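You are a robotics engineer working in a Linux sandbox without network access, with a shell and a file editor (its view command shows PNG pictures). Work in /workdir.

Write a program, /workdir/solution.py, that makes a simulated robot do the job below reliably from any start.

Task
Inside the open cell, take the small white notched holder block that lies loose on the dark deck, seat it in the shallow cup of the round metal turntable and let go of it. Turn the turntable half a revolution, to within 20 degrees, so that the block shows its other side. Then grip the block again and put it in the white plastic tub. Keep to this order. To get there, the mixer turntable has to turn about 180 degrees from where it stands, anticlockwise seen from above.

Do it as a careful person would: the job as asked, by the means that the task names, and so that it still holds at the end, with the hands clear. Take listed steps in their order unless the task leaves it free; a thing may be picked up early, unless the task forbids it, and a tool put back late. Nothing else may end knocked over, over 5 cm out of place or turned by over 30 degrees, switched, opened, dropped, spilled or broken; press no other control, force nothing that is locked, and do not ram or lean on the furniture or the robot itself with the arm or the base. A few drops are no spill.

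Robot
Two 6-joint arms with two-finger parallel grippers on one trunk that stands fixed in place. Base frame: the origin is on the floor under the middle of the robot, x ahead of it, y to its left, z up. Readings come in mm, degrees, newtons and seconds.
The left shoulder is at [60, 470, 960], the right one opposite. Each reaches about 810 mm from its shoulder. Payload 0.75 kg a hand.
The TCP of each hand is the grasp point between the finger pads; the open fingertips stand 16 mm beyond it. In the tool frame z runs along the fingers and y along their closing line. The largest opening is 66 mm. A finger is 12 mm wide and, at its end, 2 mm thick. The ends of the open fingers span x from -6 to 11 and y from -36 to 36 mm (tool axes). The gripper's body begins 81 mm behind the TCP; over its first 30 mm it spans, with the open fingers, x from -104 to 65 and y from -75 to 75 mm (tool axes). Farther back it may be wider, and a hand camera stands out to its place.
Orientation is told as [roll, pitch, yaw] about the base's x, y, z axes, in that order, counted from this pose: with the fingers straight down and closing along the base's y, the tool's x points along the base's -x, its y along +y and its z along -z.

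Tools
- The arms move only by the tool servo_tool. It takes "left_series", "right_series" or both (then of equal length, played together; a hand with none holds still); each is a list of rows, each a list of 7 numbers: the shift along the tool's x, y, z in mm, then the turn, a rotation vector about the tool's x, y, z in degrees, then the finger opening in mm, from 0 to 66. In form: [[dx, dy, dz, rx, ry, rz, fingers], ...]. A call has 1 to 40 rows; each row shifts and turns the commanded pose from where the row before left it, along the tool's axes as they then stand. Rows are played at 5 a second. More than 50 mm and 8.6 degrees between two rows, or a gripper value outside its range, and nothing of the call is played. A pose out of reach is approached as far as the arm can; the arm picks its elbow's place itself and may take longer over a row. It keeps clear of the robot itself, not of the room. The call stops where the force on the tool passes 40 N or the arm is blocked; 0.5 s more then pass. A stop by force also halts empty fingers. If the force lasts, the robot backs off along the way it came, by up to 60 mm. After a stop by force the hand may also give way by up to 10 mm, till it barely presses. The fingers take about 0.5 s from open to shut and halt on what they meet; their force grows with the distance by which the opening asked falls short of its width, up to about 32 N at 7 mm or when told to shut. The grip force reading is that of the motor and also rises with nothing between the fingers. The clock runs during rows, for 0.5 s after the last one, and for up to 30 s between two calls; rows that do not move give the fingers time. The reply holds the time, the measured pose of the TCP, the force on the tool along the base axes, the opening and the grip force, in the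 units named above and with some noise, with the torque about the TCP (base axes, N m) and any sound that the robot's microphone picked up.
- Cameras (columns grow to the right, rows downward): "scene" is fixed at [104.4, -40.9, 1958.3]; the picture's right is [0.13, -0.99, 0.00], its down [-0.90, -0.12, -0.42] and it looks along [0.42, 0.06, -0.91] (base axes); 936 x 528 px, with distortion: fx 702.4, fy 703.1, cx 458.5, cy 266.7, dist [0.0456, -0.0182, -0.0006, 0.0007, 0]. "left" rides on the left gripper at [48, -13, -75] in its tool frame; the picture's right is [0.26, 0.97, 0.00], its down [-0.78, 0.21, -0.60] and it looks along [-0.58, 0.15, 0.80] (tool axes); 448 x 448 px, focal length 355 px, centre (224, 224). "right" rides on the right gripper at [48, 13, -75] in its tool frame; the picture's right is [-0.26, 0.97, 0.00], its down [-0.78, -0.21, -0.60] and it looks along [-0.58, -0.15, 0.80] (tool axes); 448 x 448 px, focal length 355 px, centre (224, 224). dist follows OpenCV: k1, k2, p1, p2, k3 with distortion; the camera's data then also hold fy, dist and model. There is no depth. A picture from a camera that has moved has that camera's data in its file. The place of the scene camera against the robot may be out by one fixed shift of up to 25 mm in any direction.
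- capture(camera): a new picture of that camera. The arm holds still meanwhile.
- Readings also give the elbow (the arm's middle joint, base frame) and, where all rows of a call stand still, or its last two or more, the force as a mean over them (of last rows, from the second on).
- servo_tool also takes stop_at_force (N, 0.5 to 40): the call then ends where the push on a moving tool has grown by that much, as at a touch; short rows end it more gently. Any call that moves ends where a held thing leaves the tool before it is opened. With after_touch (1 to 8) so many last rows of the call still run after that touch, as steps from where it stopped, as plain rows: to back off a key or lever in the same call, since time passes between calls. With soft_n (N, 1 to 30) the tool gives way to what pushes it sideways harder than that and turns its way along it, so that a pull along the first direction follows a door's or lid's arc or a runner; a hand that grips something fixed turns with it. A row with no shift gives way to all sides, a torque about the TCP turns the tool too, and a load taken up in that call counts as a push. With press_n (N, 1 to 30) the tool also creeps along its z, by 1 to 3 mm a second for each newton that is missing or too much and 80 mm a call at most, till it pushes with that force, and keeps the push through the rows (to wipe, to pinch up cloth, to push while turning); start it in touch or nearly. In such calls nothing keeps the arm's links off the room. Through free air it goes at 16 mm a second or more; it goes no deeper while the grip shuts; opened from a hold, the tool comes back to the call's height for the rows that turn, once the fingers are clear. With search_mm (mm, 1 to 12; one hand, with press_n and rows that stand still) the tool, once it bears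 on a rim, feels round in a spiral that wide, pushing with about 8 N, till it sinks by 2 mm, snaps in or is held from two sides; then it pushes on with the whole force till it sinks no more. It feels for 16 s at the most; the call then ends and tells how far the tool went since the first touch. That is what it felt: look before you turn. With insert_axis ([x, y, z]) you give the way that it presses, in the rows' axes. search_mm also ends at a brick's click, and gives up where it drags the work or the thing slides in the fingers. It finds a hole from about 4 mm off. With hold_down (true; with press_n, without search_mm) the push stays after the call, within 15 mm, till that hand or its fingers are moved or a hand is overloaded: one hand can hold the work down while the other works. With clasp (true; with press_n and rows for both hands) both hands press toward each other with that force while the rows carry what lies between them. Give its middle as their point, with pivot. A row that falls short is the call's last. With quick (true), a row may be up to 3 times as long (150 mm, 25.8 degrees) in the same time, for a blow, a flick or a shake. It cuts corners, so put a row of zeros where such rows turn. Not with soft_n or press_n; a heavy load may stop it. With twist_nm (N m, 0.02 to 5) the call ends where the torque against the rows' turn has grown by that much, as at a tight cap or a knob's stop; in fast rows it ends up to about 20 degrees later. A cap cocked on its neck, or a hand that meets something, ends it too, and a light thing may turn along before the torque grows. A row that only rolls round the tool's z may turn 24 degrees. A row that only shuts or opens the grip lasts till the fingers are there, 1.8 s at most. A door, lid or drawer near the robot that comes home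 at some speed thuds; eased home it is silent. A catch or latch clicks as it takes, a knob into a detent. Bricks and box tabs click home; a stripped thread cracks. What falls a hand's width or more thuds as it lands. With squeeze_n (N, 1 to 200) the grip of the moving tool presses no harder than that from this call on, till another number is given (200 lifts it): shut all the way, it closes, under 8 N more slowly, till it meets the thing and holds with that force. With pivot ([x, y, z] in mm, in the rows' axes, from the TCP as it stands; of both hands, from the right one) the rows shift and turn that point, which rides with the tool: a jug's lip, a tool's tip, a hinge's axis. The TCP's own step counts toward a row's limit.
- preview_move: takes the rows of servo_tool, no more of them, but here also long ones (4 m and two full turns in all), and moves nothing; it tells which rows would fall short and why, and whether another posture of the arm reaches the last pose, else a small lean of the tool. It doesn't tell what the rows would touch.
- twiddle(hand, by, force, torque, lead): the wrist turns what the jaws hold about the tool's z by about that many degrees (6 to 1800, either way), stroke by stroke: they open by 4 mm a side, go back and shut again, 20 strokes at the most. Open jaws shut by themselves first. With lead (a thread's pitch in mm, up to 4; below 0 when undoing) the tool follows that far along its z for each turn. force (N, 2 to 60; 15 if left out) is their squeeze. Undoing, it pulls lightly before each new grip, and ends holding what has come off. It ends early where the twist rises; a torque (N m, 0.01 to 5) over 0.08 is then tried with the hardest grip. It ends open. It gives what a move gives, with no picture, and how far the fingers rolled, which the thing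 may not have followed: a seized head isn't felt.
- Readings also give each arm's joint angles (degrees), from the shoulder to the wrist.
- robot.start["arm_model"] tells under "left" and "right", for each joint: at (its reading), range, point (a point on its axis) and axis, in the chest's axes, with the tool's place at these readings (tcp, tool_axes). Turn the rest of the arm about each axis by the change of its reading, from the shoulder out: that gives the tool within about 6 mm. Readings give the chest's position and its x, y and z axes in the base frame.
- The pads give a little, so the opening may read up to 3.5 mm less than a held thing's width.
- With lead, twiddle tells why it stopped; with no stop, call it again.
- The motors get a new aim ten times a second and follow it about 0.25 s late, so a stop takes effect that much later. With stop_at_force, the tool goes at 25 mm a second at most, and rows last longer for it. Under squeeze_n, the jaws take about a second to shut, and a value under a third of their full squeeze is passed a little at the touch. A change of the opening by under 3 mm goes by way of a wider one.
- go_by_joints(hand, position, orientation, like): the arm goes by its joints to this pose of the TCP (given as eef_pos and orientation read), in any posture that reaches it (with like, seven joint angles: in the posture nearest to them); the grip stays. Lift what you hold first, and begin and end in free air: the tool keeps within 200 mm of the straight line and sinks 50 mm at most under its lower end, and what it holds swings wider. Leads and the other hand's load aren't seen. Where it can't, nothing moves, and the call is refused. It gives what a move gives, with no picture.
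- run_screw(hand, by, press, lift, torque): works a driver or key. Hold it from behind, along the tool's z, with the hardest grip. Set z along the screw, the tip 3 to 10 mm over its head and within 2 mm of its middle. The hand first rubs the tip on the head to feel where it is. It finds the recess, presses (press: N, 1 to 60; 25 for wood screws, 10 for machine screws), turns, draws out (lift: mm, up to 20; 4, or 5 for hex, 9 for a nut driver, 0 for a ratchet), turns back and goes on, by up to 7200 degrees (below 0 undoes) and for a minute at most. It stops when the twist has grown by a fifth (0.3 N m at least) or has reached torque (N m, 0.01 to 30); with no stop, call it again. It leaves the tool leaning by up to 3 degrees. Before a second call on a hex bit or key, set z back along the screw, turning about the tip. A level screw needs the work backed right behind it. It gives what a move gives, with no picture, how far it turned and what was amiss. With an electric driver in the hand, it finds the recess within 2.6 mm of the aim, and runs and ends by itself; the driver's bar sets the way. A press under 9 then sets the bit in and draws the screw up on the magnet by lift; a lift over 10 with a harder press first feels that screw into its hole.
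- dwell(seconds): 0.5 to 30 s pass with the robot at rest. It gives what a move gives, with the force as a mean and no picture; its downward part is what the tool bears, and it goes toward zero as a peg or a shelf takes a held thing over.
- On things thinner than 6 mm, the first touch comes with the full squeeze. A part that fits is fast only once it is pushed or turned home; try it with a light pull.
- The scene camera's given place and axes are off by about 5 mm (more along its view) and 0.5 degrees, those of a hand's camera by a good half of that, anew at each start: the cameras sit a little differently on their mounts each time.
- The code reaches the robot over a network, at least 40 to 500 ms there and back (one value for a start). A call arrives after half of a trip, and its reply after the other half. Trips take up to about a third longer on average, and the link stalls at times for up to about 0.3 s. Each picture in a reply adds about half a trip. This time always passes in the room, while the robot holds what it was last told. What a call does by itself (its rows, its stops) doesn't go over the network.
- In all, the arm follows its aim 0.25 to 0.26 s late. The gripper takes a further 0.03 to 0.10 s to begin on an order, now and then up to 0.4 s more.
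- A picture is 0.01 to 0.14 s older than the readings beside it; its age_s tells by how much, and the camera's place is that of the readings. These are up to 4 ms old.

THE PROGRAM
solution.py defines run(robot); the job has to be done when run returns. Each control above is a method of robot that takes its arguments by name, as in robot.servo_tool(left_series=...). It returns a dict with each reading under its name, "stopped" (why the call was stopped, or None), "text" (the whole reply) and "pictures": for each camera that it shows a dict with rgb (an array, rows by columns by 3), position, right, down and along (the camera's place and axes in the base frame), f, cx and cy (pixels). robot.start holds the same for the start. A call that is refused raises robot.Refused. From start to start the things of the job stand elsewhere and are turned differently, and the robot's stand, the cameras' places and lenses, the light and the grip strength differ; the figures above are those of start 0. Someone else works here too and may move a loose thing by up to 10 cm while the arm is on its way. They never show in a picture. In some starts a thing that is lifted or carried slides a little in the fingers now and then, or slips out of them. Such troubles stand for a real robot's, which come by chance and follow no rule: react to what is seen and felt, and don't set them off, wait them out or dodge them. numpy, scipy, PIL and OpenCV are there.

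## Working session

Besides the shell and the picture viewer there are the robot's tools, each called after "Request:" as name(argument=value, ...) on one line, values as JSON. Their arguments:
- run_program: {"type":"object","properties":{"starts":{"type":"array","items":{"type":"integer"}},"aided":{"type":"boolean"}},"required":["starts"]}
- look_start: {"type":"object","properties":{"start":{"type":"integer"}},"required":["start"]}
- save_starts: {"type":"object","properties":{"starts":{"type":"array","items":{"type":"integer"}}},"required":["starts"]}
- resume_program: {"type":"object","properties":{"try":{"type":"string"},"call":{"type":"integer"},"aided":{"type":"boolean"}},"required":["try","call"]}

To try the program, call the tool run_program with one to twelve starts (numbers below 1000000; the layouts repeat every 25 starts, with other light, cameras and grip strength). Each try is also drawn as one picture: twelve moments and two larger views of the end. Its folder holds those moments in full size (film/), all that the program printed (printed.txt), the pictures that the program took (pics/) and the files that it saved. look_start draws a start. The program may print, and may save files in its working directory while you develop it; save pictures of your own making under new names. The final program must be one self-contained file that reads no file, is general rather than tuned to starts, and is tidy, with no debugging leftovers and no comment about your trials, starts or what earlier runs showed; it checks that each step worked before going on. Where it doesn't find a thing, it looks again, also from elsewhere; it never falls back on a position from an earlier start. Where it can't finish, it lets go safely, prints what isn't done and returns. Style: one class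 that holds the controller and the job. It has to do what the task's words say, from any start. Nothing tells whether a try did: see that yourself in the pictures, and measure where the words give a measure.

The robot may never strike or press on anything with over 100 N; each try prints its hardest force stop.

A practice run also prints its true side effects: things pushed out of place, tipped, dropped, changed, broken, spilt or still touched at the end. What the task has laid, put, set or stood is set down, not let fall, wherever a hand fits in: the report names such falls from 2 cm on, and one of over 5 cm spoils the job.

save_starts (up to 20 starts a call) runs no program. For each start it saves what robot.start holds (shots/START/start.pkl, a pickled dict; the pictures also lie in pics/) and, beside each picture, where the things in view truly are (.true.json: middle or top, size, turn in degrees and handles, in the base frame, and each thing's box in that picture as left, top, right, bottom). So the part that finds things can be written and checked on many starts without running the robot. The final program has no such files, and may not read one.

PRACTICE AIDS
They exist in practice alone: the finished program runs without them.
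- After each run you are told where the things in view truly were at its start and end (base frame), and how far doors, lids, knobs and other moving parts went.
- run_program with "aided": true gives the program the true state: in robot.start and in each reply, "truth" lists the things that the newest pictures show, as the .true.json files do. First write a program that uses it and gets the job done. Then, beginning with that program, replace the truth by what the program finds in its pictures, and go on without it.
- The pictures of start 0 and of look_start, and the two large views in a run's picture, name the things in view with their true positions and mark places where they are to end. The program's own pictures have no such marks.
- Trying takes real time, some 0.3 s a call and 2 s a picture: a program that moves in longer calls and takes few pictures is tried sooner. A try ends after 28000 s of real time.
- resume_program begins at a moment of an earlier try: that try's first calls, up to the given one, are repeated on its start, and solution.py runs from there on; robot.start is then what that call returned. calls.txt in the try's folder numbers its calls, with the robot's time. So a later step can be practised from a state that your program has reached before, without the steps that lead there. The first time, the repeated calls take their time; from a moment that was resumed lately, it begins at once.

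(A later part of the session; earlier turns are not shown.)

```bash
cd /workdir && ls && wc -l src/*.py && cat src/g_job.py
```

```text
cal.py
cal1.pkl
cal1.py
cal2.pkl
cal2.py
cal3.pkl
cal3.py
cal4.py
crop.py
dev.py
dev_tail.py
ed.py
ev.py
exp1.py
exp2.py
exp3.py
exp4.py
exp_base.py
final_017.py
fing.py
fr.py
geo.py
hb.py
its_block.pkl
its_tub.pkl
job.py
lg.py
mk.py
mont.py
mp.py
off.py
p1.py
pics
pm.py
pre_tail.py
pre_tail2.py
pre_tail_slide.py
rect.py
ro.py
rp.py
runs
shots
solution.py
src
src_009
src_010
src_011
src_016
start0
t1.py
t10.py
t11.py
t12.py
t13.py
t14.py
t15.py
t16.py
t17.py
t18.py
t19.py
t2.py
t20.py
t21.py
t22.py
t23.py
t24.py
t25.py
t26.py
t27.py
t28.py
t3.py
t30.py
t31.py
t32.py
t33.py
t34.py
t35.py
t4.py
t5.py
t6.py
t7.py
t8.py
t9.py
tab.py
th.py
tp.py
ts.py
v
  129 src/a_head.py
   43 src/b_kin.py
   82 src/c_shape.py
  365 src/d_see.py
  302 src/e_plan.py
  104 src/f_move.py
  373 src/g_job.py
 1398 total
    # ---------------------------------------------------------------- the job

    def sees(self, camera, name, tumbled=False):
        view = self.look(camera)
        return name in view.found or self.search(view, name, tumbled)

    def view_from_near(self, place, distance):
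        tool = self.plan_view(self.hand, place, distance)
        try:
            if tool is not None:
                self.travel(self.joints_for(self.hand, tool)[0])
        except self.Setback as setback:
            self.recover(setback)

    def locate(self, name, tumbled=False):
        """See a thing with the hand's camera where it is believed to be. Whatever a search finds is seen again."""
        lanes = itertools.cycle((60, -130, 250, 60, -300, 420))
        for attempt in range(14):
            if self.holder and attempt == 4:  # the block hides much of the view
                self.set_down()
            if name in self.seen or (name in self.anchor and attempt % 3 == 0):
                place = self.pose(name)[:3, 3] + (0, 0, self.TUB[2] * 0.7 * (name == "tub"))
                place += min(attempt, 3) * self.random.uniform(-12, 12, 3)
                self.view_from_near(place, 330 if name == "tub" or name not in self.seen else 240)
                view = self.look(self.hand)
                if name in view.found:
                    return
                if name in self.seen and attempt > 1:  # the arm may be less well known than it seems
                    self.loosen(self.hand, self.JOINT_DOUBT)
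                self.seen.discard(name)
                if self.search(view, name, tumbled):
                    continue
            if attempt % 3 or not self.sees("scene", name, tumbled):
                self.view_from_near((self.random.uniform(470, 580), next(lanes), self.DECK), 380)
                self.sees(self.hand, name, tumbled)
        raise self.Failed(f"the {name} was not found")

    def survey(self):
        for camera in ("left", "scene"):
            view = self.examine(camera, self.robot.start["pictures"][camera])
            for name in ("cup", "block", "tub"):
                if name not in self.seen and (name == "cup" or "cup" in self.seen):
                    self.search(view, name)
        if self.pose("right")[1, 3] > -300:  # it is in the left arm's way
            self.hand = "right"
            self.use("left")
        for name in ("cup", "tub"):
            self.locate(name)

    def is_missing(self, view, name):
        """Whether a thing fails to show. That no longer counts at a place where it was missed and found again."""
        if name not in self.seen - view.found or not self.in_sight(view, name):
            return False
        place, before = self.pose(name)[:3, 3], self.missed_at.get(name)
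        self.missed_at[name] = place
        return before is None or norm(place - before) > 6

    def check_load(self, view, plan):
        """A block that hangs askew in the fingers would drag the turntable round, so it is to be grasped anew."""
        if self.holder and plan.ground == "cup" and "block" not in view.found and self.new_grasps < 3:
            self.new_grasps += 1
            plan.cost = self.FORBIDDEN
            raise self.Setback("the block has shifted in the fingers")

    def approach(self, name, goal, stages, plan, planner):
        """Lead the hand down to a thing, correcting by sight; goal(share) is the pose at a share of the way up."""
        self.refine(plan, planner)
        for share in stages:
            for _ in range(5):
                if share == 1:
                    self.travel(self.joints_for(self.hand, goal(1))[0])
                else:
                    self.way_out = goal(1)
                    self.slide(goal(share))
                view = self.look(self.hand)
                self.check_load(view, plan)
                if (share == 1 or name != "cup") and self.is_missing(view, name):
                    self.seen -= {name} & {"tub"}
                    raise self.Setback(f"the {name} is not where it was")
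                if share == 1:
                    self.refine(plan, planner)
                miss = step(self.pose(self.hand), goal(share))
                if norm(miss[:3]) < 2.5 + 4 * share and norm(miss[3:]) < 3:
                    break
                if share < 1 and (norm(miss[:3]) > 18 or norm(miss[3:]) > 7):
                    raise self.Setback(f"the way to the {name} has changed")
            else:
                if norm(miss[:3]) > 5 + 4 * share:
                    raise self.Setback(f"the hand does not settle at the {name}")

    def withdraw(self):
        """Leave a narrow place the way the hand came in."""
        goal, self.way_out = self.way_out, None
        if goal is not None:
            if norm((inverse(self.pose("tub")) @ self.pose(self.hand))[:2, 3]) < 180:  # the hand may have brushed it
                self.loosen("tub", (2.5, 2.5, 0, 0, 0, 1.5))
            self.slide(goal)

    def refine(self, plan, planner):
        """Adapt a plan to what has been seen since; make a new one if it no longer suits."""
        plan.choice, cost = planner(plan.choice)
        if cost > min(plan.cost + 15, self.FORBIDDEN):
            plan.choice, cost = min((plan.choice, cost), planner(None), key=lambda result: result[1])
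            plan.cost = cost
        if cost >= self.FORBIDDEN:
            raise self.Setback("the plan no longer suits")

    def pick(self, plan):
        hand, ground = self.hand, self.anchor["block"][0]

        def goal(share):
            tool = self.pose("block") @ self.grasp(plan.choice[:6], self.local_pose("block"))[0]
            return self.backed_off(tool, self.up(ground), plan.choice[5], 70 * share)

        self.grip(self.OPEN)
        self.approach("block", goal, (1, 0.45, 0), plan, partial(self.plan_transfer, plan))
        self.grip(0)
        if not self.BLOCK[2] - 4 < self.width[hand] < self.BLOCK[1] + 3:
            raise self.Setback("the fingers have not closed on the block")
        self.holder, plan.choice = hand, plan.choice[6:]
        load = self.squared(inverse(self.pose(hand)) @ self.pose("block"))
        self.attach("block", hand, load, (2.5, 0.5, 2.5, 2, 5, 2))
        self.look(hand)
        self.withdraw()

    @staticmethod
    def aligned(pose, direction, wanted):
        """A pose turned about its own middle by the least turn that brings one direction onto another."""
        axis = np.cross(direction, wanted)
        turn = frame(turn=unit(axis) * np.degrees(np.arctan2(norm(axis), direction @ wanted)))
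        return frame(pose[:3, 3]) @ turn @ frame(-pose[:3, 3]) @ pose

    def squared(self, load):
        """A pose of the block in the hand as the shut jaws leave it: in their middle and square to them."""
        across = load[:3, abs(load[1, :3]).argmax()]
        return frame((0, -load[1, 3], 0)) @ self.aligned(load, across * np.sign(across[1]), np.eye(3)[1])

    def settled(self, block, ground):
        """The pose in which the block comes to rest on a ground."""
        block = self.aligned(block, block[:3, :3] @ self.nearest_rest(block)[2, :3], np.eye(3)[2])
        block[2, 3] = {"base": self.DECK, "cup": 0, "tub": self.TUB_FLOOR}[ground] + self.height(block)
        return block

    def put(self, plan):
        def goal(share):
            return self.put_poses(plan, plan.choice, self.local_pose("block"), share)[0]

        self.check_load(self.look(self.hand), plan)
        self.approach(plan.ground, goal, (1, 0.3), plan, partial(self.plan_put, plan))
        self.slide(goal(0), 4, free=False)
        self.release(plan.ground)

    def release(self, ground):
        block = self.settled(inverse(self.pose(ground)) @ self.pose("block"), ground)
        self.grip(self.AJAR)
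        self.holder = None
        self.attach("block", ground, block, (4, 4, 0.5, 0.4, 0.4, 5))
        self.withdraw()
        self.grip(self.OPEN)

    def hands_for(self, *names):
        """The hands that may reach all these things."""
        return [hand for hand, shoulder in self.SHOULDER.items()
                if all(norm(self.pose(name)[:3, 3] - shoulder) < 860 for name in names)]

    def cheapest(self, plans):
        """The best of the plans that keep within the hard limits, or None."""
        return min((plan for plan in plans if plan.cost < self.FORBIDDEN), key=lambda plan: plan.cost, default=None)

    def plan_carry(self, goal, last_plan):
        """The best way to take the block to a goal: directly, or by way of the deck for a new grasp.

        That grasp may be the other hand's. A block that has tumbled is righted for the cup by way of its end.
        """
        draft = last_plan and last_plan.onward
        direct = self.cheapest(self.new_plan(hand, goal, draft=draft) for hand in self.hands_for("block", goal))
        if direct and (direct.cost < self.DETOUR or (last_plan and last_plan.ground == "base")):
            return direct
        lying = self.nearest_rest(self.local_pose("block"))
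        for rest in [self.ON_END, lying] if goal == "cup" and lying[2, 2] < 0.5 else [lying]:
            onward = self.cheapest(self.new_plan(hand, goal, lying=rest) for hand in self.hands_for(goal))
            if direct and not (onward and onward.cost + self.DETOUR < direct.cost):
                break
            for hand in sorted(self.hands_for("block"), key=lambda hand: hand != self.hand):
                detour = self.new_plan(hand, "base", rest, onward)
                if detour.cost < (direct.cost if direct else self.FORBIDDEN):
                    return detour
        if not direct:
            raise self.Setback(f"no hand can take the block to the {goal}")
        return direct

    def plan_set_down(self):
        """A plan to put the held block on the deck, upright if that can be done."""
        for rest in self.RESTS:
            plan = self.new_plan(self.hand, "base", rest)
            if plan.cost < self.FORBIDDEN:
                return plan
        raise self.Setback("there is no way to set the block down")

    def use(self, hand):
        """Park the working hand and take the other one to work."""
        if hand != self.hand:
            self.park()
            self.hand = hand

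    def park(self):
        for _ in range(3):
            try:
                self.travel(self.PARKED[self.hand])
                return
            except self.Setback as setback:
                self.recover(setback)

    def lies_in(self, goal):
        """Whether the block is believed to stand in the cup or to lie in the tub."""
        block = inverse(self.pose(goal)) @ self.pose("block")
        if goal == "cup":
            return self.anchor["block"][0] == "cup" and norm(block[:2, 3]) < 16 and block[2, 2] > 0.98
        return self.anchor["block"][0] == "tub" and (abs(block[:2, 3]) < self.TUB[:2] / 2).all()

    def nowhere_but_in_tub(self):
        """White on white is hard to see. So check, with the arm out of the way, that the block shows nowhere else."""
        self.park()
        self.seen.discard("block")
        return not self.sees("scene", "block", tumbled=True) or self.lies_in("tub")

    def has_landed_in_tub(self):
        view = self.look(self.hand)
        if not {"block", "tub"} <= view.found:
            self.view_from_near(self.pose("block")[:3, 3], 280)
            view = self.look(self.hand)
        if "tub" not in view.found:
            self.locate("tub")
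        elif "block" in view.found or self.search(view, "block", tumbled=True):
            return self.lies_in("tub")
        return self.nowhere_but_in_tub()

    def back_out(self):
        """Open fingers that hold no block, and leave any narrow place."""
        if not self.holder and self.opening[self.hand] == 0:
            self.grip(self.AJAR)
        try:
            self.withdraw()
        except self.Setback as setback:
            print(f"While backing out: {setback}.")

    def recover(self, setback):
        print(f"Trying again: {setback}.")
        self.back_out()

    def deliver(self, goal):
        """Take the block to the cup or the tub, and begin anew after each setback."""
        plan, tumbled = None, False
        for _ in range(16):
            try:
                if goal not in self.seen or (self.holder and plan.ground == goal and plan.cost < self.FORBIDDEN):
                    self.locate(goal)
                if not self.holder:
                    self.grip(self.OPEN)
                    self.locate("block", tumbled)
                    if self.lies_in(goal):
                        if goal == "cup" or self.nowhere_but_in_tub():
                            return
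                        continue
                    plan = self.plan_carry(goal, plan)
                    if plan.hand != self.hand:
                        self.use(plan.hand)
                        self.locate(goal)
                        self.locate("block", tumbled)
                    tumbled = True
                    self.pick(plan)
                elif plan.ground != goal or plan.cost >= self.FORBIDDEN:
                    plan = self.plan_set_down()
                self.put(plan)
                if plan.ground == "tub" and self.has_landed_in_tub():
                    return
            except self.Setback as setback:
                self.recover(setback)
        raise self.Failed(f"the block did not get into the {goal}")

    def stroke(self, angle):
        """Pinch the turntable's rim and lead it round by up to this angle."""
        hand = self.hand
        plan = SimpleNamespace()
        plan.choice, plan.cost = self.plan_stroke(angle)
        if plan.cost >= self.FORBIDDEN:
            raise self.Setback("no grip on the rim is in reach")

        def goal(share):
            return frame(45 * share * self.up("cup")) @ self.stroke_poses(plan.choice, angle)[0][0]

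        self.grip(self.PINCH)
        self.approach("cup", goal, (1, 0.35, 0), plan, partial(self.plan_stroke, angle))
        self.grip(0)
        before = self.pose(hand)
        try:
            if not 0.7 < self.width[hand] < 11:
                raise self.Setback("the fingers have not closed on the rim")
            self.drive(self.joints_for(hand, self.stroke_poses(plan.choice, angle)[0])[0], 6, free=False)
        finally:
            led = before[:3, :3] @ step(before, self.pose(hand))[3:] @ self.up("cup")
            self.turned += led
            self.attach("block", "cup", spin(2, led) @ self.local_pose("block"), (4, 4, 0.5, 0.4, 0.4, 10))
            self.way_out = frame(45 * self.up("cup")) @ self.pose(hand)
            self.grip(self.PINCH)
        self.withdraw()

    def block_yaw(self):
        block = self.local_pose("block")
        return np.degrees(np.arctan2(block[1, 0], block[0, 0]))

    def turn_table(self):
        """Turn in strokes of about a quarter turn, so that the block's angle tells how far each one has gone."""
        for _ in range(12):
            before, yaw = self.turned, self.block_yaw()
            if abs(180 - before) < 7:
                return
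            try:
                self.use("left")
                self.stroke((180 - before) / np.ceil(abs(180 - before) / 100))
            except self.Setback as setback:
                self.recover(setback)
            self.grip(self.OPEN)
            self.locate("block", tumbled=True)
            if self.lies_in("cup"):
                half = (self.turned - before) / 2
                self.turned = before + half + wrap(self.block_yaw() - yaw - half, 180)
            else:
                self.deliver("cup")
            print(f"The turntable has turned by {self.turned:.0f} degrees.")
        if abs(180 - self.turned) > 18:
            raise self.Failed(f"the turntable has turned by {self.turned:.0f} degrees")

    def set_down(self):
        """Put the held block on the deck, or else on whatever lies below it."""
        try:
            self.put(self.plan_set_down())
        except self.Setback:
            if self.holder:
                self.way_out = self.pose(self.hand)
                drops = frame(np.outer(np.arange(0, 400, 2), (0, 0, -1))) @ self.way_out
                joints = self.joints_for(self.hand, drops)[0]
                touches = self.clearance(self.hand, joints, self.AJAR, self.local_pose("block")) < -3
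                self.slide(drops[touches.argmax()], free=False)
                self.release("base")

    def clear_hands(self):
        """Leave the hands empty and out of the cell."""
        try:
            self.back_out()
            if self.holder:
                self.set_down()
            self.grip(self.OPEN)
            self.park()
        except (self.Setback, self.robot.Refused) as trouble:
            print(f"The hand could not be cleared: {trouble}.")

    def run(self):
        steps = [("find the turntable and the tub", self.survey),
                 ("seat the block in the cup", partial(self.deliver, "cup")),
                 ("turn the turntable by half a revolution", self.turn_table),
                 ("put the block in the tub", partial(self.deliver, "tub"))]
        try:
            while steps:
                steps[0][1]()
                print(f"Done: {steps.pop(0)[0]}.")
        except Exception as trouble:  # whatever the cause, the hands are to be cleared
            print(f"Stopped: {trouble}. Not done: {'; '.join(name for name, _ in steps)}.")
        self.clear_hands()


def run(robot):
    Job(robot).run()
```

```bash
cd /workdir && cat src/a_head.py src/e_plan.py src/f_move.py
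```

```text
"""Seat the holder block on the mixer turntable, turn that by half a revolution, put the block in the tub.

Lengths are in mm and angles in degrees. Poses are 4 x 4 matrices; most functions take stacks of them.
"""
import itertools
from contextlib import contextmanager
from functools import partial
from types import SimpleNamespace

import cv2
import numpy as np
from scipy.spatial import ConvexHull
from scipy.spatial.transform import Rotation


def frame(shift=(0, 0, 0), turn=(0, 0, 0)):
    """Pose from a shift and a rotation vector."""
    shift, turn = np.broadcast_arrays(np.asarray(shift, float), np.asarray(turn, float))
    pose = np.tile(np.eye(4), shift.shape[:-1] + (1, 1))
    pose[..., :3, 3] = shift
    if turn.any():
        turns = Rotation.from_rotvec(np.radians(turn).reshape(-1, 3))
        pose[..., :3, :3] = turns.as_matrix().reshape(shift.shape + (3,))
    return pose


def spin(axis, angle):
    """Pose turned about one coordinate axis."""
    angle = np.radians(angle)
    i, j = (axis + 1) % 3, (axis + 2) % 3
    pose = np.tile(np.eye(4), np.shape(angle) + (1, 1))
    pose[..., i, i] = pose[..., j, j] = np.cos(angle)
    pose[..., j, i] = np.sin(angle)
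    pose[..., i, j] = -pose[..., j, i]
    return pose


def inverse(pose):
    result = np.array(pose)
    result[..., :3, :3] = np.swapaxes(pose[..., :3, :3], -1, -2)
    result[..., :3, 3:] = -result[..., :3, :3] @ pose[..., :3, 3:]
    return result


def carry(pose, points):
    """Points of a frame, given in the frame that its pose is told in."""
    return np.asarray(points, float) @ np.swapaxes(pose[..., :3, :3], -1, -2) + pose[..., None, :3, 3]


def step(start, end):
    """Shift and rotation vector that lead from one pose to another, in the axes of the first."""
    pose = inverse(start) @ end
    turn = Rotation.from_matrix(pose[..., :3, :3].reshape(-1, 3, 3)).as_rotvec()
    return np.concatenate([pose[..., :3, 3], np.degrees(turn).reshape(pose.shape[:-2] + (3,))], -1)


def norm(vectors):
    return np.linalg.norm(vectors, axis=-1)


def unit(vectors):
    return vectors / np.maximum(norm(vectors), 1e-9)[..., None]


def wrap(angle, period=360):
    return (angle + period / 2) % period - period / 2


class Job:
    """The controller (kinematics, seeing, planning, moving) and the job that it does."""

    class Setback(Exception):
        """An attempt went wrong, and another can be made."""

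    class Failed(Exception):
        """A step cannot be done."""

    SIDE = {"left": -1, "right": 1}
    SHOULDER = {"left": np.array([60.0, 470, 960]), "right": np.array([60.0, -470, 960])}
    UPPER_ARM, FOREARM, HAND = (60, 0, 300), 300, 199.7
    JOINT_RANGE = np.array([[-175, -104, 2, -175, -105, -175], [175, 70, 178, 175, 126, 175]])
    LEAST_BENDS = np.array([27, 18])  # of elbow and wrist
    JOINT_DOUBT = np.array([1.3, 0.8, 1.0, 3.0, 2.0, 2.6, 0, 0.7, 0.7, 0, 0.7, 0])  # offsets, and bending under weight
    PARKED = {"left": np.array([15.0, -20, 90, 0, 110, 0]), "right": np.array([55.0, -46, 110, 0, 116, 0])}
    OPEN, AJAR, PINCH = 66, 45, 20
    FORBIDDEN = 100  # a plan that costs this much breaks a hard limit
    DETOUR = 13  # the cost of setting the block down on the deck for a new grasp
    FARTHEST_MOVED = 100  # a loose thing, by someone else

    DECK = 900
    CUP_TILT, CUP_HEIGHT = (-1.8, -13.1, 0), 931.8  # of the cup's floor
    RIM_OUTER, RIM_MIDDLE, RIM_INNER, RIM_DEPTH = 68.0, 65.6, 63.2, 11.2
    BLOCK = np.array([60.0, 34.7, 31.2])
    BLOCK_POINTS = np.array([(end * x, y, z) for end in (-1, 1) for y in (-17.35, 0, 17.35)
                             for x, z in ((9, -15.6), (30, -15.6), (30, -5.5), (26.5, 15.6), (18.5, 15.6))])
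    UPRIGHT, ON_END = np.eye(4), spin(1, 99.6)
    RESTS = UPRIGHT, ON_END, spin(0, 90), spin(0, 180)  # the block may also lie on its side or upside down
    TUB = np.array([168.5, 118.5, 84.6])
    TUB_CORNER, TUB_FLANGE, TUB_TAPER, TUB_FLOOR = 30.6, 7.2, 12.1, 4.0
    FINGER = np.array([(-1.3, 0, 16.2), (8.8, 0, 16.2), (8.7, 1.7, 16.2), (-28, 7.4, -58), (21.7, 0, -41),
                       (27, 6.5, -47), (22, 0, -58), (20, 27, -41), (20, 30, -58), (-28, 28, -58)])
    FRONT, POSTS = -251, (-505, 450)  # the cell's opening, from the cup
    HANDLE = (-270, -520, 1265)  # the shut door's handle lies behind, to the right of and above this
    DOOR_SLOPE = 0.17  # the open door leads away from the left post
    HOLE, RING_RADIUS = (-1.5, 218), 128  # the waste hole's middle, from the cup, and the ring round it

    def __init__(self, robot):
        self.robot = robot
        self.random = np.random.default_rng(0)
        self.read, self.width = {}, {}
        self.take_readings(robot.start)
        self.extra_lag = {hand: np.zeros((2, 6)) for hand in self.SIDE}
        self.command, self.mount = {}, {}
        for hand, joints in self.read.items():
            self.command[hand] = self.links(hand, joints - self.lag(hand, joints, 0))[2]
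            self.mount[hand] = inverse(self.links(hand, joints)[2]) @ self.camera_pose(robot.start["pictures"][hand])
        self.adrift = set()  # hands whose commanded pose is only roughly known
        self.opening = dict.fromkeys(self.SIDE, self.OPEN)
        self.finger_fits = dict.fromkeys(self.SIDE, 0)
        self.read_at_picture = {}
        self.seen = set()
        self.missed_at = {}
        self.hand = "left"  # the one at work
        self.holder = None  # the one that holds the block
        self.new_grasps = 0  # taken because the block had shifted in the fingers
        self.way_out = None  # where the hand goes back to from a narrow place
        self.turned = 0  # the turntable, so far
        self.start_filter()

    # ---------------------------------------------------------------- planning

    def arm_spheres(self, hand, joints, opening):
        """Centres and radii of spheres that cover fingers, gripper and arm, with a margin."""
        ridges = [((8.8, 0, 16), (21.7, 0, -41)), ((-2, 0, 16), (-23, 6, -41)),
                  ((8.8, 2.5, 16), (20, 27, -41)), ((-2, 2.5, 16), (-23, 27, -41))]
        finger = [(*np.add(tip, np.subtract(root, tip) * part), 2.5 + 3 * part)
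                  for tip, root in ridges for part in (0, 0.1, 0.22, 0.37, 0.55, 0.76, 1)]
        finger += [(x, 14, z, 22) for x in (-11, 11) for z in (-52, -70)]
        spheres = [(x, side * (y + opening / 2), z, radius) for side in (-1, 1) for x, y, z, radius in finger]
        spheres += [(x, y, -96, 21) for x in np.linspace(-89, 50, 7) for y in np.linspace(-60, 60, 6)]
        spheres += [(57, self.SIDE[hand] * 15 + y, -88, 28) for y in (-9, 9)]
        spheres += [(0, 0, z, 52) for z in (-135, -170, -200)]
        forearm = [(0, 58), (20, 58), (65, 33), (90, 29), (115, 29), (140, 29), (165, 29), (190, 30), (230, 54)]
        upper_arm = [(140, 35), (175, 35), (210, 35), (245, 40), (300, 58)]
        parts = [np.array(spheres)] + [np.pad(link, ((0, 0), (2, 0))) for link in (forearm, upper_arm)]
        centres = [carry(pose, part[:, :3]) for pose, part in zip(self.links(hand, joints)[::-1], parts)]
        return np.concatenate(centres, -2), np.vstack(parts)[:, 3]

    @staticmethod
    def wedge(first, second):
        """Signed distance from the region in which two signed distances are both negative."""
        return np.where((first > 0) & (second > 0), np.hypot(first, second), np.maximum(first, second))

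    def distance(self, points, block):
        """Signed distance of points from the cell and from the things in it."""
        x, y, z = np.moveaxis(points, -1, 0)
        gaps = [z - self.DECK]
        if "cup" in self.anchor:
            cup = self.pose("cup")
            x, y = x - cup[0, 3], y - cup[1, 3]
            gaps.append(self.wedge(self.FRONT - x, y - self.POSTS[0]))
            gaps.append(self.wedge(self.wedge(self.HANDLE[0] - x, y - self.HANDLE[1]), self.HANDLE[2] - z))
            gaps.append(self.POSTS[1] - y + self.DOOR_SLOPE * np.maximum(self.FRONT - x, 0))
            gaps.append(self.wedge(np.hypot(x - self.HOLE[0], y - self.HOLE[1]) - self.RING_RADIUS, z - self.DECK - 8))
            x, y, z = np.moveaxis(carry(inverse(cup), points), -1, 0)
            radius = np.hypot(x, y)
            off_rim = np.maximum(radius - self.RIM_OUTER, self.RIM_INNER - radius)
            gaps.append(self.wedge(off_rim, z - self.RIM_DEPTH))
            gaps += [self.wedge(radius - self.RIM_OUTER, z), self.wedge(radius - 76, z + 8)]
        if "tub" in self.anchor:
            x, y, z = np.moveaxis(carry(inverse(self.pose("tub")), points), -1, 0)
            length, width = self.TUB[:2] / 2 - self.TUB_CORNER
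            outside = self.wedge(abs(x) - length, abs(y) - width) - self.TUB_CORNER
            wall = self.TUB_TAPER + 3 + (self.TUB_FLANGE - self.TUB_TAPER - 2) * np.clip(z / self.TUB[2], 0, 1)
            gaps.append(self.wedge(np.maximum(outside, -outside - wall), z - self.TUB[2] - 3))
            gaps.append(self.wedge(outside, z - self.TUB_FLOOR))
            if "tub" not in self.seen:  # it has been moved, and may be anywhere near
                gaps.append(self.wedge(outside - self.FARTHEST_MOVED, z - self.TUB[2]))
        if block and "block" in self.seen and not self.holder:
            gaps.append(self.block_distance(points))
        return np.min(gaps, 0)

    def block_distance(self, points):
        x, y, z = np.moveaxis(abs(carry(inverse(self.pose("block")), points)) - self.BLOCK / 2, -1, 0)
        return self.wedge(self.wedge(x, y), z)

    def hazard(self, places):
        """Cost of having the block at these places, where a slip could send it off the deck or down the waste hole."""
        places = places[..., :2] - self.pose("cup")[:2, 3]
        near_edge = np.maximum(self.FRONT + 110 - places[..., 0], 0)
        return 0.12 * (near_edge + np.maximum(self.RING_RADIUS - norm(places - self.HOLE), 0))

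    def clearance(self, hand, joints, opening, load=None, block=True):
        """Least gap between the arm, with the block at the pose `load` in its hand, and all else."""
        centres, radii = self.arm_spheres(hand, joints, opening)
        gap = (self.distance(centres, block) - radii).min(-1)
        if load is None:
            return gap
        points = carry(self.links(hand, joints)[2] @ load, self.BLOCK_POINTS)
        return np.minimum(gap, self.distance(points, False).min(-1) - 4)

    def strain(self, hand, tools, opening, load=None, margin=0, block=True):
        """Cost of a series of tool poses (first axis): reach, posture and nearness to things."""
        joints, short = self.joints_for(hand, tools)
        beyond = np.maximum(abs(joints - self.JOINT_RANGE.mean(0)) - np.ptp(self.JOINT_RANGE, axis=0) / 2 + 6, 0)
        gap = self.clearance(hand, joints, opening, load, block) - margin
        elbow, roll, wrist = joints[..., 2], joints[..., 3], joints[..., 4]
        stretched = np.maximum(self.LEAST_BENDS - joints[..., [2, 4]], 0)
        fault = (short + beyond.sum(-1) + stretched.sum(-1) + np.maximum(-gap, 0)).max(0)
        fault += np.maximum(abs(np.diff(joints, axis=0)) - 60, 0).sum((0, -1))
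        posture = (np.maximum(60 - elbow, 0) / 8) ** 2 + (np.maximum(40 - wrist, 0) / 10) ** 2 + (roll / 60) ** 2
        near = 6 * np.exp(-np.maximum(gap, 0) / 4)
        return (fault > 0) * 2 * self.FORBIDDEN + 5 * fault + posture.max(0) + near.mean(0)

    def optimise(self, cost, size, start=None, loyalty=10):
        """Least cost over the cube -1..1, or near a start, by differential evolution: the choices and their cost."""
        def rate(choices):
            return cost(choices) + (0 if start is None else loyalty * norm(choices - start))

        random, count = self.random, 64
        if start is None:
            pool = random.uniform(-1, 1, (1000, size)) * (random.random((1000, size)) > 0.25)
        else:
            pool = np.clip(start + np.linspace(0, 0.2, count)[:, None] * random.normal(size=(count, size)), -1, 1)
        costs = rate(pool)
        pool, costs = pool[np.argsort(costs)[:count]], np.sort(costs)[:count]
        for _ in range(size * (6 if start is None else 2)):
            leaders = pool[np.argsort(costs)[random.integers(count // 6, size=count)]]
            pull = leaders - pool + random.permutation(pool) - random.permutation(pool)
            trial = pool + pull * random.uniform(0.3, 0.9, (count, 1)) * (random.random(pool.shape) < 0.85)
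            trial = np.clip(trial, -1, 1)
            trial_costs = rate(trial)
            pool, costs = np.where((trial_costs < costs)[:, None], trial, pool), np.minimum(trial_costs, costs)
        return pool[costs.argmin()], costs.min()

    @staticmethod
    def backed_off(tool, up, blend, heights):
        """The tool at these heights over a pose, on a line between upright (blend -1) and along the fingers (1)."""
        share = np.asarray(blend)[..., None] / 2 + 0.5
        way = unit((1 - share) * up - share * tool[..., :3, 2])
        return frame(np.multiply.outer(heights, way / np.maximum(way @ up, 0.5)[..., None])) @ tool

    def up(self, ground):
        return self.pose(ground)[:3, 2]

    def height(self, block):
        """How high the block's middle lies above its lowest point."""
        return -(block[..., 2, :3] @ self.BLOCK_POINTS.T).min(-1)

    def nearest_rest(self, block):
        """The way of lying that the block settles into from a pose."""
        rests = [rest @ spin(2, flip) for rest in self.RESTS for flip in (0, 180)]
        return max(rests, key=lambda rest: rest[2, :3] @ block[2, :3])

    def grasp(self, choice, lying):
        """Tool pose in the frame of the block as it lies, from six choices, and its cost. The jaws take one ridge."""
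        ridge, flip, lean, side_lean, depth = np.moveaxis(choice, -1, 0)[:5]
        on_side = abs(lying[2, 1]) > 0.7
        across = spin(0, 90 * on_side)
        down = -(lying @ across)[2, :3]
        tool = frame(np.multiply.outer(np.where(ridge > 0, 1, -1), (22 if on_side else 19.5, 0, 0))) @ across
        tool = tool @ spin(1, np.degrees(np.arctan2(down[0], down[2])) + 60 * lean) @ spin(0, 25 * side_lean**3)
        tool = tool @ spin(2, 180 * (flip > 0)) @ frame(np.multiply.outer(depth, (0, 0, 5.5)) + (-3.7, 0, -13.5))
        return tool, 3 * lean**2 + 25 * abs(side_lean) ** 3 + 6 * (depth - 0.6) ** 2

    def pick_cost(self, hand, block, grasp, blend, ground, real=True):
        tools = self.backed_off(block @ grasp, self.up(ground), blend, (0, 15, 40, 70))
        lifted = block[..., :3, 3] + tools[-1, ..., :3, 3] - tools[0, ..., :3, 3]
        return self.strain(hand, tools, self.OPEN, block=real) + self.hazard(lifted) - self.hazard(block[..., :3, 3])

    def placement(self, plan, choice, load):
        """The poses of block and tool at the release, from seven choices; the height to come down from; the cost."""
        x, y, yaw, pitch, roll, gap = np.moveaxis(choice, -1, 0)[:6]
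        gap = np.maximum(gap + 0.6, 0) * (50 if plan.ground == "tub" else 4)
        if plan.ground == "tub":  # any side of the block may lie down there, so the choices set the tool's way
< truncated lines 276-284 >
..."), (0, 0)
            if plan.ground == "base":
                site, area = frame((site[0, 3] + self.FRONT + 128, 20, self.DECK)), (50, 160)
            tilt = spin(1, 30 * pitch**3) @ spin(0, 15 * roll**3)
            turn = spin(2, 180 * yaw) @ tilt @ plan.rest
            fall = self.height(turn) + gap - self.height(plan.rest)
            tilt = np.degrees(np.arccos(np.clip(tilt[..., 2, 2], -1, 1)))
            tips = (tilt > 6) & (abs(plan.rest[2, 0]) > 0.5)  # on its end the block has little footing
            on_finger = abs(load[..., 1, :3] @ plan.rest[2, :3]) > 0.7
            rise = np.full_like(gap, 60 if plan.ground == "cup" else 40)
            cost = tilt + 3 * gap + self.FORBIDDEN * ((fall > 14) | tips | on_finger)
            upward = inverse(load)[..., :2, 2] @ plan.rest[2, :2] > 0.01  # either end may point up
            load = load @ spin(2, 180 * upward)
        block = site @ frame(np.stack([x * area[0], y * area[1], self.height(turn) + gap], -1)) @ turn
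        return block, block @ inverse(load), rise, cost

    def put_poses(self, plan, choice, load, shares):
        """Tool poses at these shares of the way up from a placement; the block's pose there; the placement's cost."""
        block, tool, rise, cost = self.placement(plan, choice, load)
        way = self.backed_off(tool, self.up(plan.ground), choice[..., 6], 1)[..., :3, 3] - tool[..., :3, 3]
        return frame(np.multiply.outer(shares, rise)[..., None] * way) @ tool, block, cost

    def put_cost(self, plan, choice, load):
        tools, block, cost = self.put_poses(plan, choice, load, np.linspace(0, 1, 6 if plan.ground == "tub" else 3))
        if plan.onward:
            grasp = self.grasp(plan.onward.choice, plan.rest)[0]
            cost = cost + self.pick_cost(plan.onward.hand, block, grasp, 0.5, "base", real=False)
        cost = cost + self.hazard(block[..., :3, 3] + tools[..., :3, 3] - tools[0, ..., :3, 3]).max(0)
        tools[0] = frame(4.5 * self.up(plan.ground)) @ tools[0]
        return cost + self.strain(plan.hand, tools, self.AJAR, load, block=False)

    def plan_transfer(self, plan, start=None, lying=None):
        """Choices for a grasp (6) and a placement (7) that suit each other, and their cost.

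        With `lying` the block is taken to lie that way, at some handy place.
        """
        def cost(choice):
            grasp, total = self.grasp(choice[:, :6], self.local_pose("block") if lying is None else lying)
            if lying is None:
                total += self.pick_cost(plan.hand, self.pose("block"), grasp, choice[:, 5], self.anchor["block"][0])
            return total + self.put_cost(plan, choice[:, 6:], inverse(grasp))
        if start is not None or plan.ground == "cup":
            return self.optimise(cost, 13, start)
        return min((self.optimise(cost, 13) for _ in range(3)), key=lambda result: result[1])

    def plan_put(self, plan, start=None):
        """Choices for a placement of the block as it lies in the hand, and their cost."""
        return self.optimise(lambda choice: self.put_cost(plan, choice, self.local_pose("block")), 7, start)

    def new_plan(self, hand, ground, rest=UPRIGHT, onward=None, lying=None, draft=None):
        """A plan for a hand to put the block on a ground, to rest there in a way that suits an onward plan."""
        plan = SimpleNamespace(hand=hand, ground=ground, rest=rest, onward=onward)
        results = [self.plan_put(plan) if self.holder else self.plan_transfer(plan, lying=lying)]
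        if draft and draft.hand == hand:
            results.append(self.plan_transfer(plan, draft.choice, lying))
        plan.choice, plan.cost = min(results, key=lambda result: result[1])
        return plan

    def stroke_poses(self, choice, angle):
        """Tool poses that pinch the rim and lead it round by the angle; the last choice shortens it."""
        place, flip, lean, side_lean, part = np.moveaxis(choice, -1, 0)
        angle = angle * np.clip(1.1 + 0.7 * part, 0, 1)
        grip = frame((0, self.RIM_MIDDLE, 3.5)) @ spin(1, 180 + 55 * lean) @ spin(0, 20 * side_lean**3)
        grip = grip @ spin(2, 180 * (flip > 0)) @ frame((-3.7, 0, -16))
        grip = frame(np.multiply.outer(5.5 * abs(grip[..., 2, 0]) + 8 * abs(grip[..., 2, 1]), (0, 0, 1))) @ grip
        turns = spin(2, 90 + 180 * place + np.multiply.outer(np.linspace(-0.5, 0.5, 13), angle))
        return self.pose("cup") @ turns @ grip, angle

    def plan_stroke(self, angle, start=None):
        """Choices for a stroke at the rim that keeps the fingers off the block, and their cost."""
        hand, lift = self.hand, frame(45 * self.up("cup"))

        def cost(choice):
            tools, done = self.stroke_poses(choice, angle)
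            series = np.concatenate([[lift @ tools[0]], tools[::3], [lift @ tools[-1]]])
            ends = self.joints_for(hand, tools[[0, -1]])[0]
            centres, radii = self.arm_spheres(hand, ends[0], self.PINCH)
            crowded = np.maximum(4 - (self.block_distance(centres) - radii).min(-1), 0)
            stretched = np.maximum(48 - ends[..., 2].min(0), 0)
            total = self.strain(hand, series, self.PINCH, block=False) + 3 * crowded + 2 * stretched
            return total + 2 * choice[:, 2] ** 2 + 12 * abs(choice[:, 3]) ** 3 + 25 * (1 - done / angle)
        return self.optimise(cost, 5, start)

    def plan_view(self, hand, target, distance):
        """A tool pose from which the hand's camera sees a place from about this far, or None."""
        now, load = self.joints(hand), self.local_pose("block") if self.holder == hand else None
        aside = np.eye(4) if load is None else spin(1, 19 * self.SIDE[hand]) @ spin(0, -21)  # to look past the load

        def tools(choice):
            heading, dip, roll, far = np.moveaxis(choice, -1, 0)
            eye = frame(target) @ spin(2, 180 * heading) @ spin(1, 147 + 28 * dip) @ spin(2, 180 * roll)
            return eye @ frame(np.multiply.outer(distance * 1.5**far, (0, 0, -1))) @ aside @ inverse(self.mount[hand])

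        def cost(choice):
            tool = tools(choice)
            travel = norm((self.joints_for(hand, tool)[0] - now) * (1, 1, 1, 0.7, 0.7, 0.4))
            sight = np.multiply.outer(np.arange(25, 150, 5), unit((tool @ self.mount[hand])[:, :3, 3] - target))
            hidden = np.maximum(15 - self.distance(target + sight, False).min(0), 0)
            taste = hidden + travel / 25 + 8 * choice[:, 3] ** 2 + 2 * (choice[:, 1] - 0.3) ** 2
            risk = 0 if load is None else self.hazard((tool @ load)[:, :3, 3])
            return self.strain(hand, tool[None], self.OPEN, load, 35) + taste + risk
        choice, total = self.optimise(cost, 4)
        return tools(choice) if total < self.FORBIDDEN else None

    @staticmethod
    def polyline(corners, count):
        """Points along straight legs between corners (first axis)."""
        legs = [np.linspace(a, b, count + 1)[1:] for a, b in zip(corners, corners[1:])]
        return np.concatenate([corners[:1]] + legs)

    def plan_route(self, hand, goal):
        """Joint angles along a free way to a goal; a carried block is kept where a slip does least harm."""
        start, load = self.joints(hand), self.local_pose("block") if self.holder == hand else None
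        opening = self.width[hand]
        ends = self.links(hand, [start, goal])[2][:, :3, 3]
        end_gaps = self.clearance(hand, np.array([start, goal]), opening, load)

        def path(choice, count):
            corners = np.linspace(start, goal, 4)[:, None] + np.zeros((len(choice), 1))
            corners[1:3] += np.swapaxes(choice.reshape(-1, 2, 6), 0, 1) * (25, 45, 45, 40, 40, 40)
            return self.polyline(np.clip(corners, *(self.JOINT_RANGE + [[3], [-3]])), count)

        def trouble(joints, margin):
            tools = self.links(hand, joints)[2]
            wanted = np.minimum(margin, (end_gaps - 1 + 0.15 * norm(tools[..., None, :3, 3] - ends)).min(-1))
            fault = np.maximum(wanted - self.clearance(hand, joints, opening, load), 0).max(0)
            fault += np.maximum(np.minimum(self.LEAST_BENDS, start[[2, 4]]) - joints[..., [2, 4]], 0).max(0).sum(-1)
            if load is None:
                return fault, 0
            block = (tools @ load)[..., :3, 3]
            x, y, z = np.moveaxis(carry(inverse(self.pose("cup")), block), -1, 0)
            near_cup = np.maximum(55 - self.wedge(np.hypot(x, y) - self.RIM_OUTER, z - self.RIM_DEPTH), 0)
            risks = 2.5 * self.hazard(block), 0.6 * near_cup, 0.1 * block[..., 2]
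            return fault, sum(risk.max(0) - risk[[0, -1]].max(0) for risk in risks)

        def cost(count, choice):
            fault, risk = trouble(path(choice, count), 22)
            return 5 * fault + risk + 3 * norm(choice)

        straight = np.zeros(12)
        for count, first in ((0, straight), (7, straight), (10, None), (16, None)):
            choice = self.optimise(partial(cost, count), 12, first, loyalty=0)[0] if count else straight
            joints = path(choice[None], 16)[:, 0]
            fault, risk = trouble(joints, 14)
            if fault < 2.5 and (risk < 5 or first is None):
                return joints
        raise self.Setback("no free way for the arm")

    # ---------------------------------------------------------------- moving

    def take_readings(self, reply):
        for hand in self.SIDE:
            roll, pitch, yaw = reply[hand + "_orientation"]
            tool = frame(reply[hand + "_eef_pos"]) @ spin(2, yaw) @ spin(1, pitch) @ spin(0, roll) @ spin(1, 180)
            self.read[hand] = self.joints_for(hand, tool)[0]
            self.width[hand] = reply[hand + "_grip_width"]

    def lag(self, hand, joints, direction):
        """What the soft joints stay off their command by, through weight and through friction."""
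        load, learnt = self.gravity_load(joints)[..., 1:2], self.extra_lag[hand]
        sag = (0, -0.1, 0.4, 0, 0, 0) + load * (0, 2, 0, 0, 0, 0) + learnt[0]
        friction = (0.07, 0.55, 0.35, 0.2, 0.3, 0.25) + abs(load) * (0, 0.85, 0, 0, 0, 0) + learnt[1]
        return sag - direction * friction

    def play(self, commands):
        """Send commanded poses as rows. Returns why the arm was stopped, if it was."""
        hand, poses = self.hand, [self.command[self.hand]]
        for pose in commands:
            row = step(poses[-1], pose)
            parts = np.linspace(0, 1, 2 + int(max(norm(row[:3]) / 48, norm(row[3:]) / 8.4)))[1:]
            poses += list(poses[-1] @ frame(np.outer(parts, row[:3]), np.outer(parts, row[3:])))
        for first in range(0, len(poses) - 1, 40):
            series = np.array(poses[first:first + 41])
            rows = [row + [self.opening[hand]] for row in step(series[:-1], series[1:]).round(4).tolist()]
            reply = self.robot.servo_tool(**{hand + "_series": rows})
            self.take_readings(reply)
            if reply["stopped"]:
                self.command[hand] = self.links(hand, self.read[hand])[2]
                self.adrift.add(hand)
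                return reply["stopped"]
            self.command[hand] = series[-1]
        return None

    def drive(self, path, pace, free=True):
        """Follow a path of true joint angles at so many mm a row, with the commands leading by the lag."""
        hand = self.hand
        path = path - self.joint_error(hand, path)
        for _ in range(15):
            tools = self.links(hand, path)[2]
            rows = step(tools[:-1], tools[1:])
            turns = np.maximum(norm(rows[:, 3:]), abs(np.diff(path, axis=0)).max(1))
            length = np.append(0, np.cumsum(np.maximum(norm(rows[:, :3]) / pace, turns / (2 + pace / 5)) + 1e-6))
            count = int(length[-1]) + 3
            speed = np.minimum(np.minimum(np.arange(count) + 1, count - np.arange(count)), 3)
            marks = np.append(0, np.cumsum(speed)) / speed.sum() * length[-1]
            aims = np.stack([np.interp(marks, length, column) for column in path.T], -1)
            change = np.diff(aims, axis=0)
            direction = np.sign(change) * (abs(change) > 0.003)
            direction = np.vstack([direction[:1], direction, direction[-1:], direction[-1:], np.zeros(6)])
            aims = np.vstack([aims, [path[-1]] * 3])
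            commands = aims - self.lag(hand, aims, direction)
            stopped = self.play(self.links(hand, commands)[2])
            self.check_hold()
            if not stopped:
                break
            # Near full stretch the joints' friction alone reads as a large force; elsewhere a stop is a touch.
            if self.read[hand][2] > 55 or "force" not in stopped:
                raise self.Setback(f"the arm was stopped: {stopped}")
            nearest = norm(path[:-1] - self.read[hand]).argmin()
            path, pace = np.vstack([self.read[hand], path[nearest + 1:]]), min(pace, 10)
        else:
            raise self.Setback("the arm does not get through")
        miss, weighted = self.read[hand] - path[-1], path[-1, 1] > -10
        if free and hand in self.adrift:
            self.command[hand] = self.links(hand, commands[-1] + miss)[2]
            if weighted:
                self.adrift.remove(hand)
        elif free and weighted:
            steady = direction[-2] * (abs(direction[-6:-1].mean(0)) == 1)
            self.extra_lag[hand] += 0.25 * np.clip(miss, -0.6, 0.6) * np.array([abs(steady), -steady])

    def slide(self, goal, pace=7, free=True):
        """Move the tool in a straight line."""
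        start = self.pose(self.hand)
        parts = np.outer(np.linspace(0, 1, 13), step(start, goal))
        self.drive(self.joints_for(self.hand, start @ frame(parts[:, :3], parts[:, 3:]))[0], pace, free)

    def round_the_door(self):
        """Back the hand off the shut door, fold the arm, and swing it to the cell's opening."""
        hand = self.hand
        if self.clearance(hand, self.joints(hand), self.OPEN) < 28:
            self.slide(frame((-110, 0, 0)) @ self.pose(hand), 12)
        folded = np.append(self.joints(hand)[0], self.PARKED[hand][1:])
        self.drive(self.polyline(np.array([self.joints(hand), folded, self.PARKED[hand]]), 16), 20)

    def travel(self, joints):
        """Move the arm through free air."""
        if self.hand == "right" and self.joints(self.hand)[0] < 20:
            self.round_the_door()
        self.drive(self.plan_route(self.hand, joints), 16 if self.holder else 22)

    def grip(self, opening):
        if opening != self.opening[self.hand]:
            self.opening[self.hand] = opening
            self.play([self.command[self.hand]] * 3)

    def check_hold(self):
        if self.holder == self.hand and self.width[self.hand] < 8:
            self.attach("block", "base", self.settled(self.pose("block"), "base"), np.ones(6))
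            self.holder = None
            raise self.Setback("the block has slipped out of the fingers")
```

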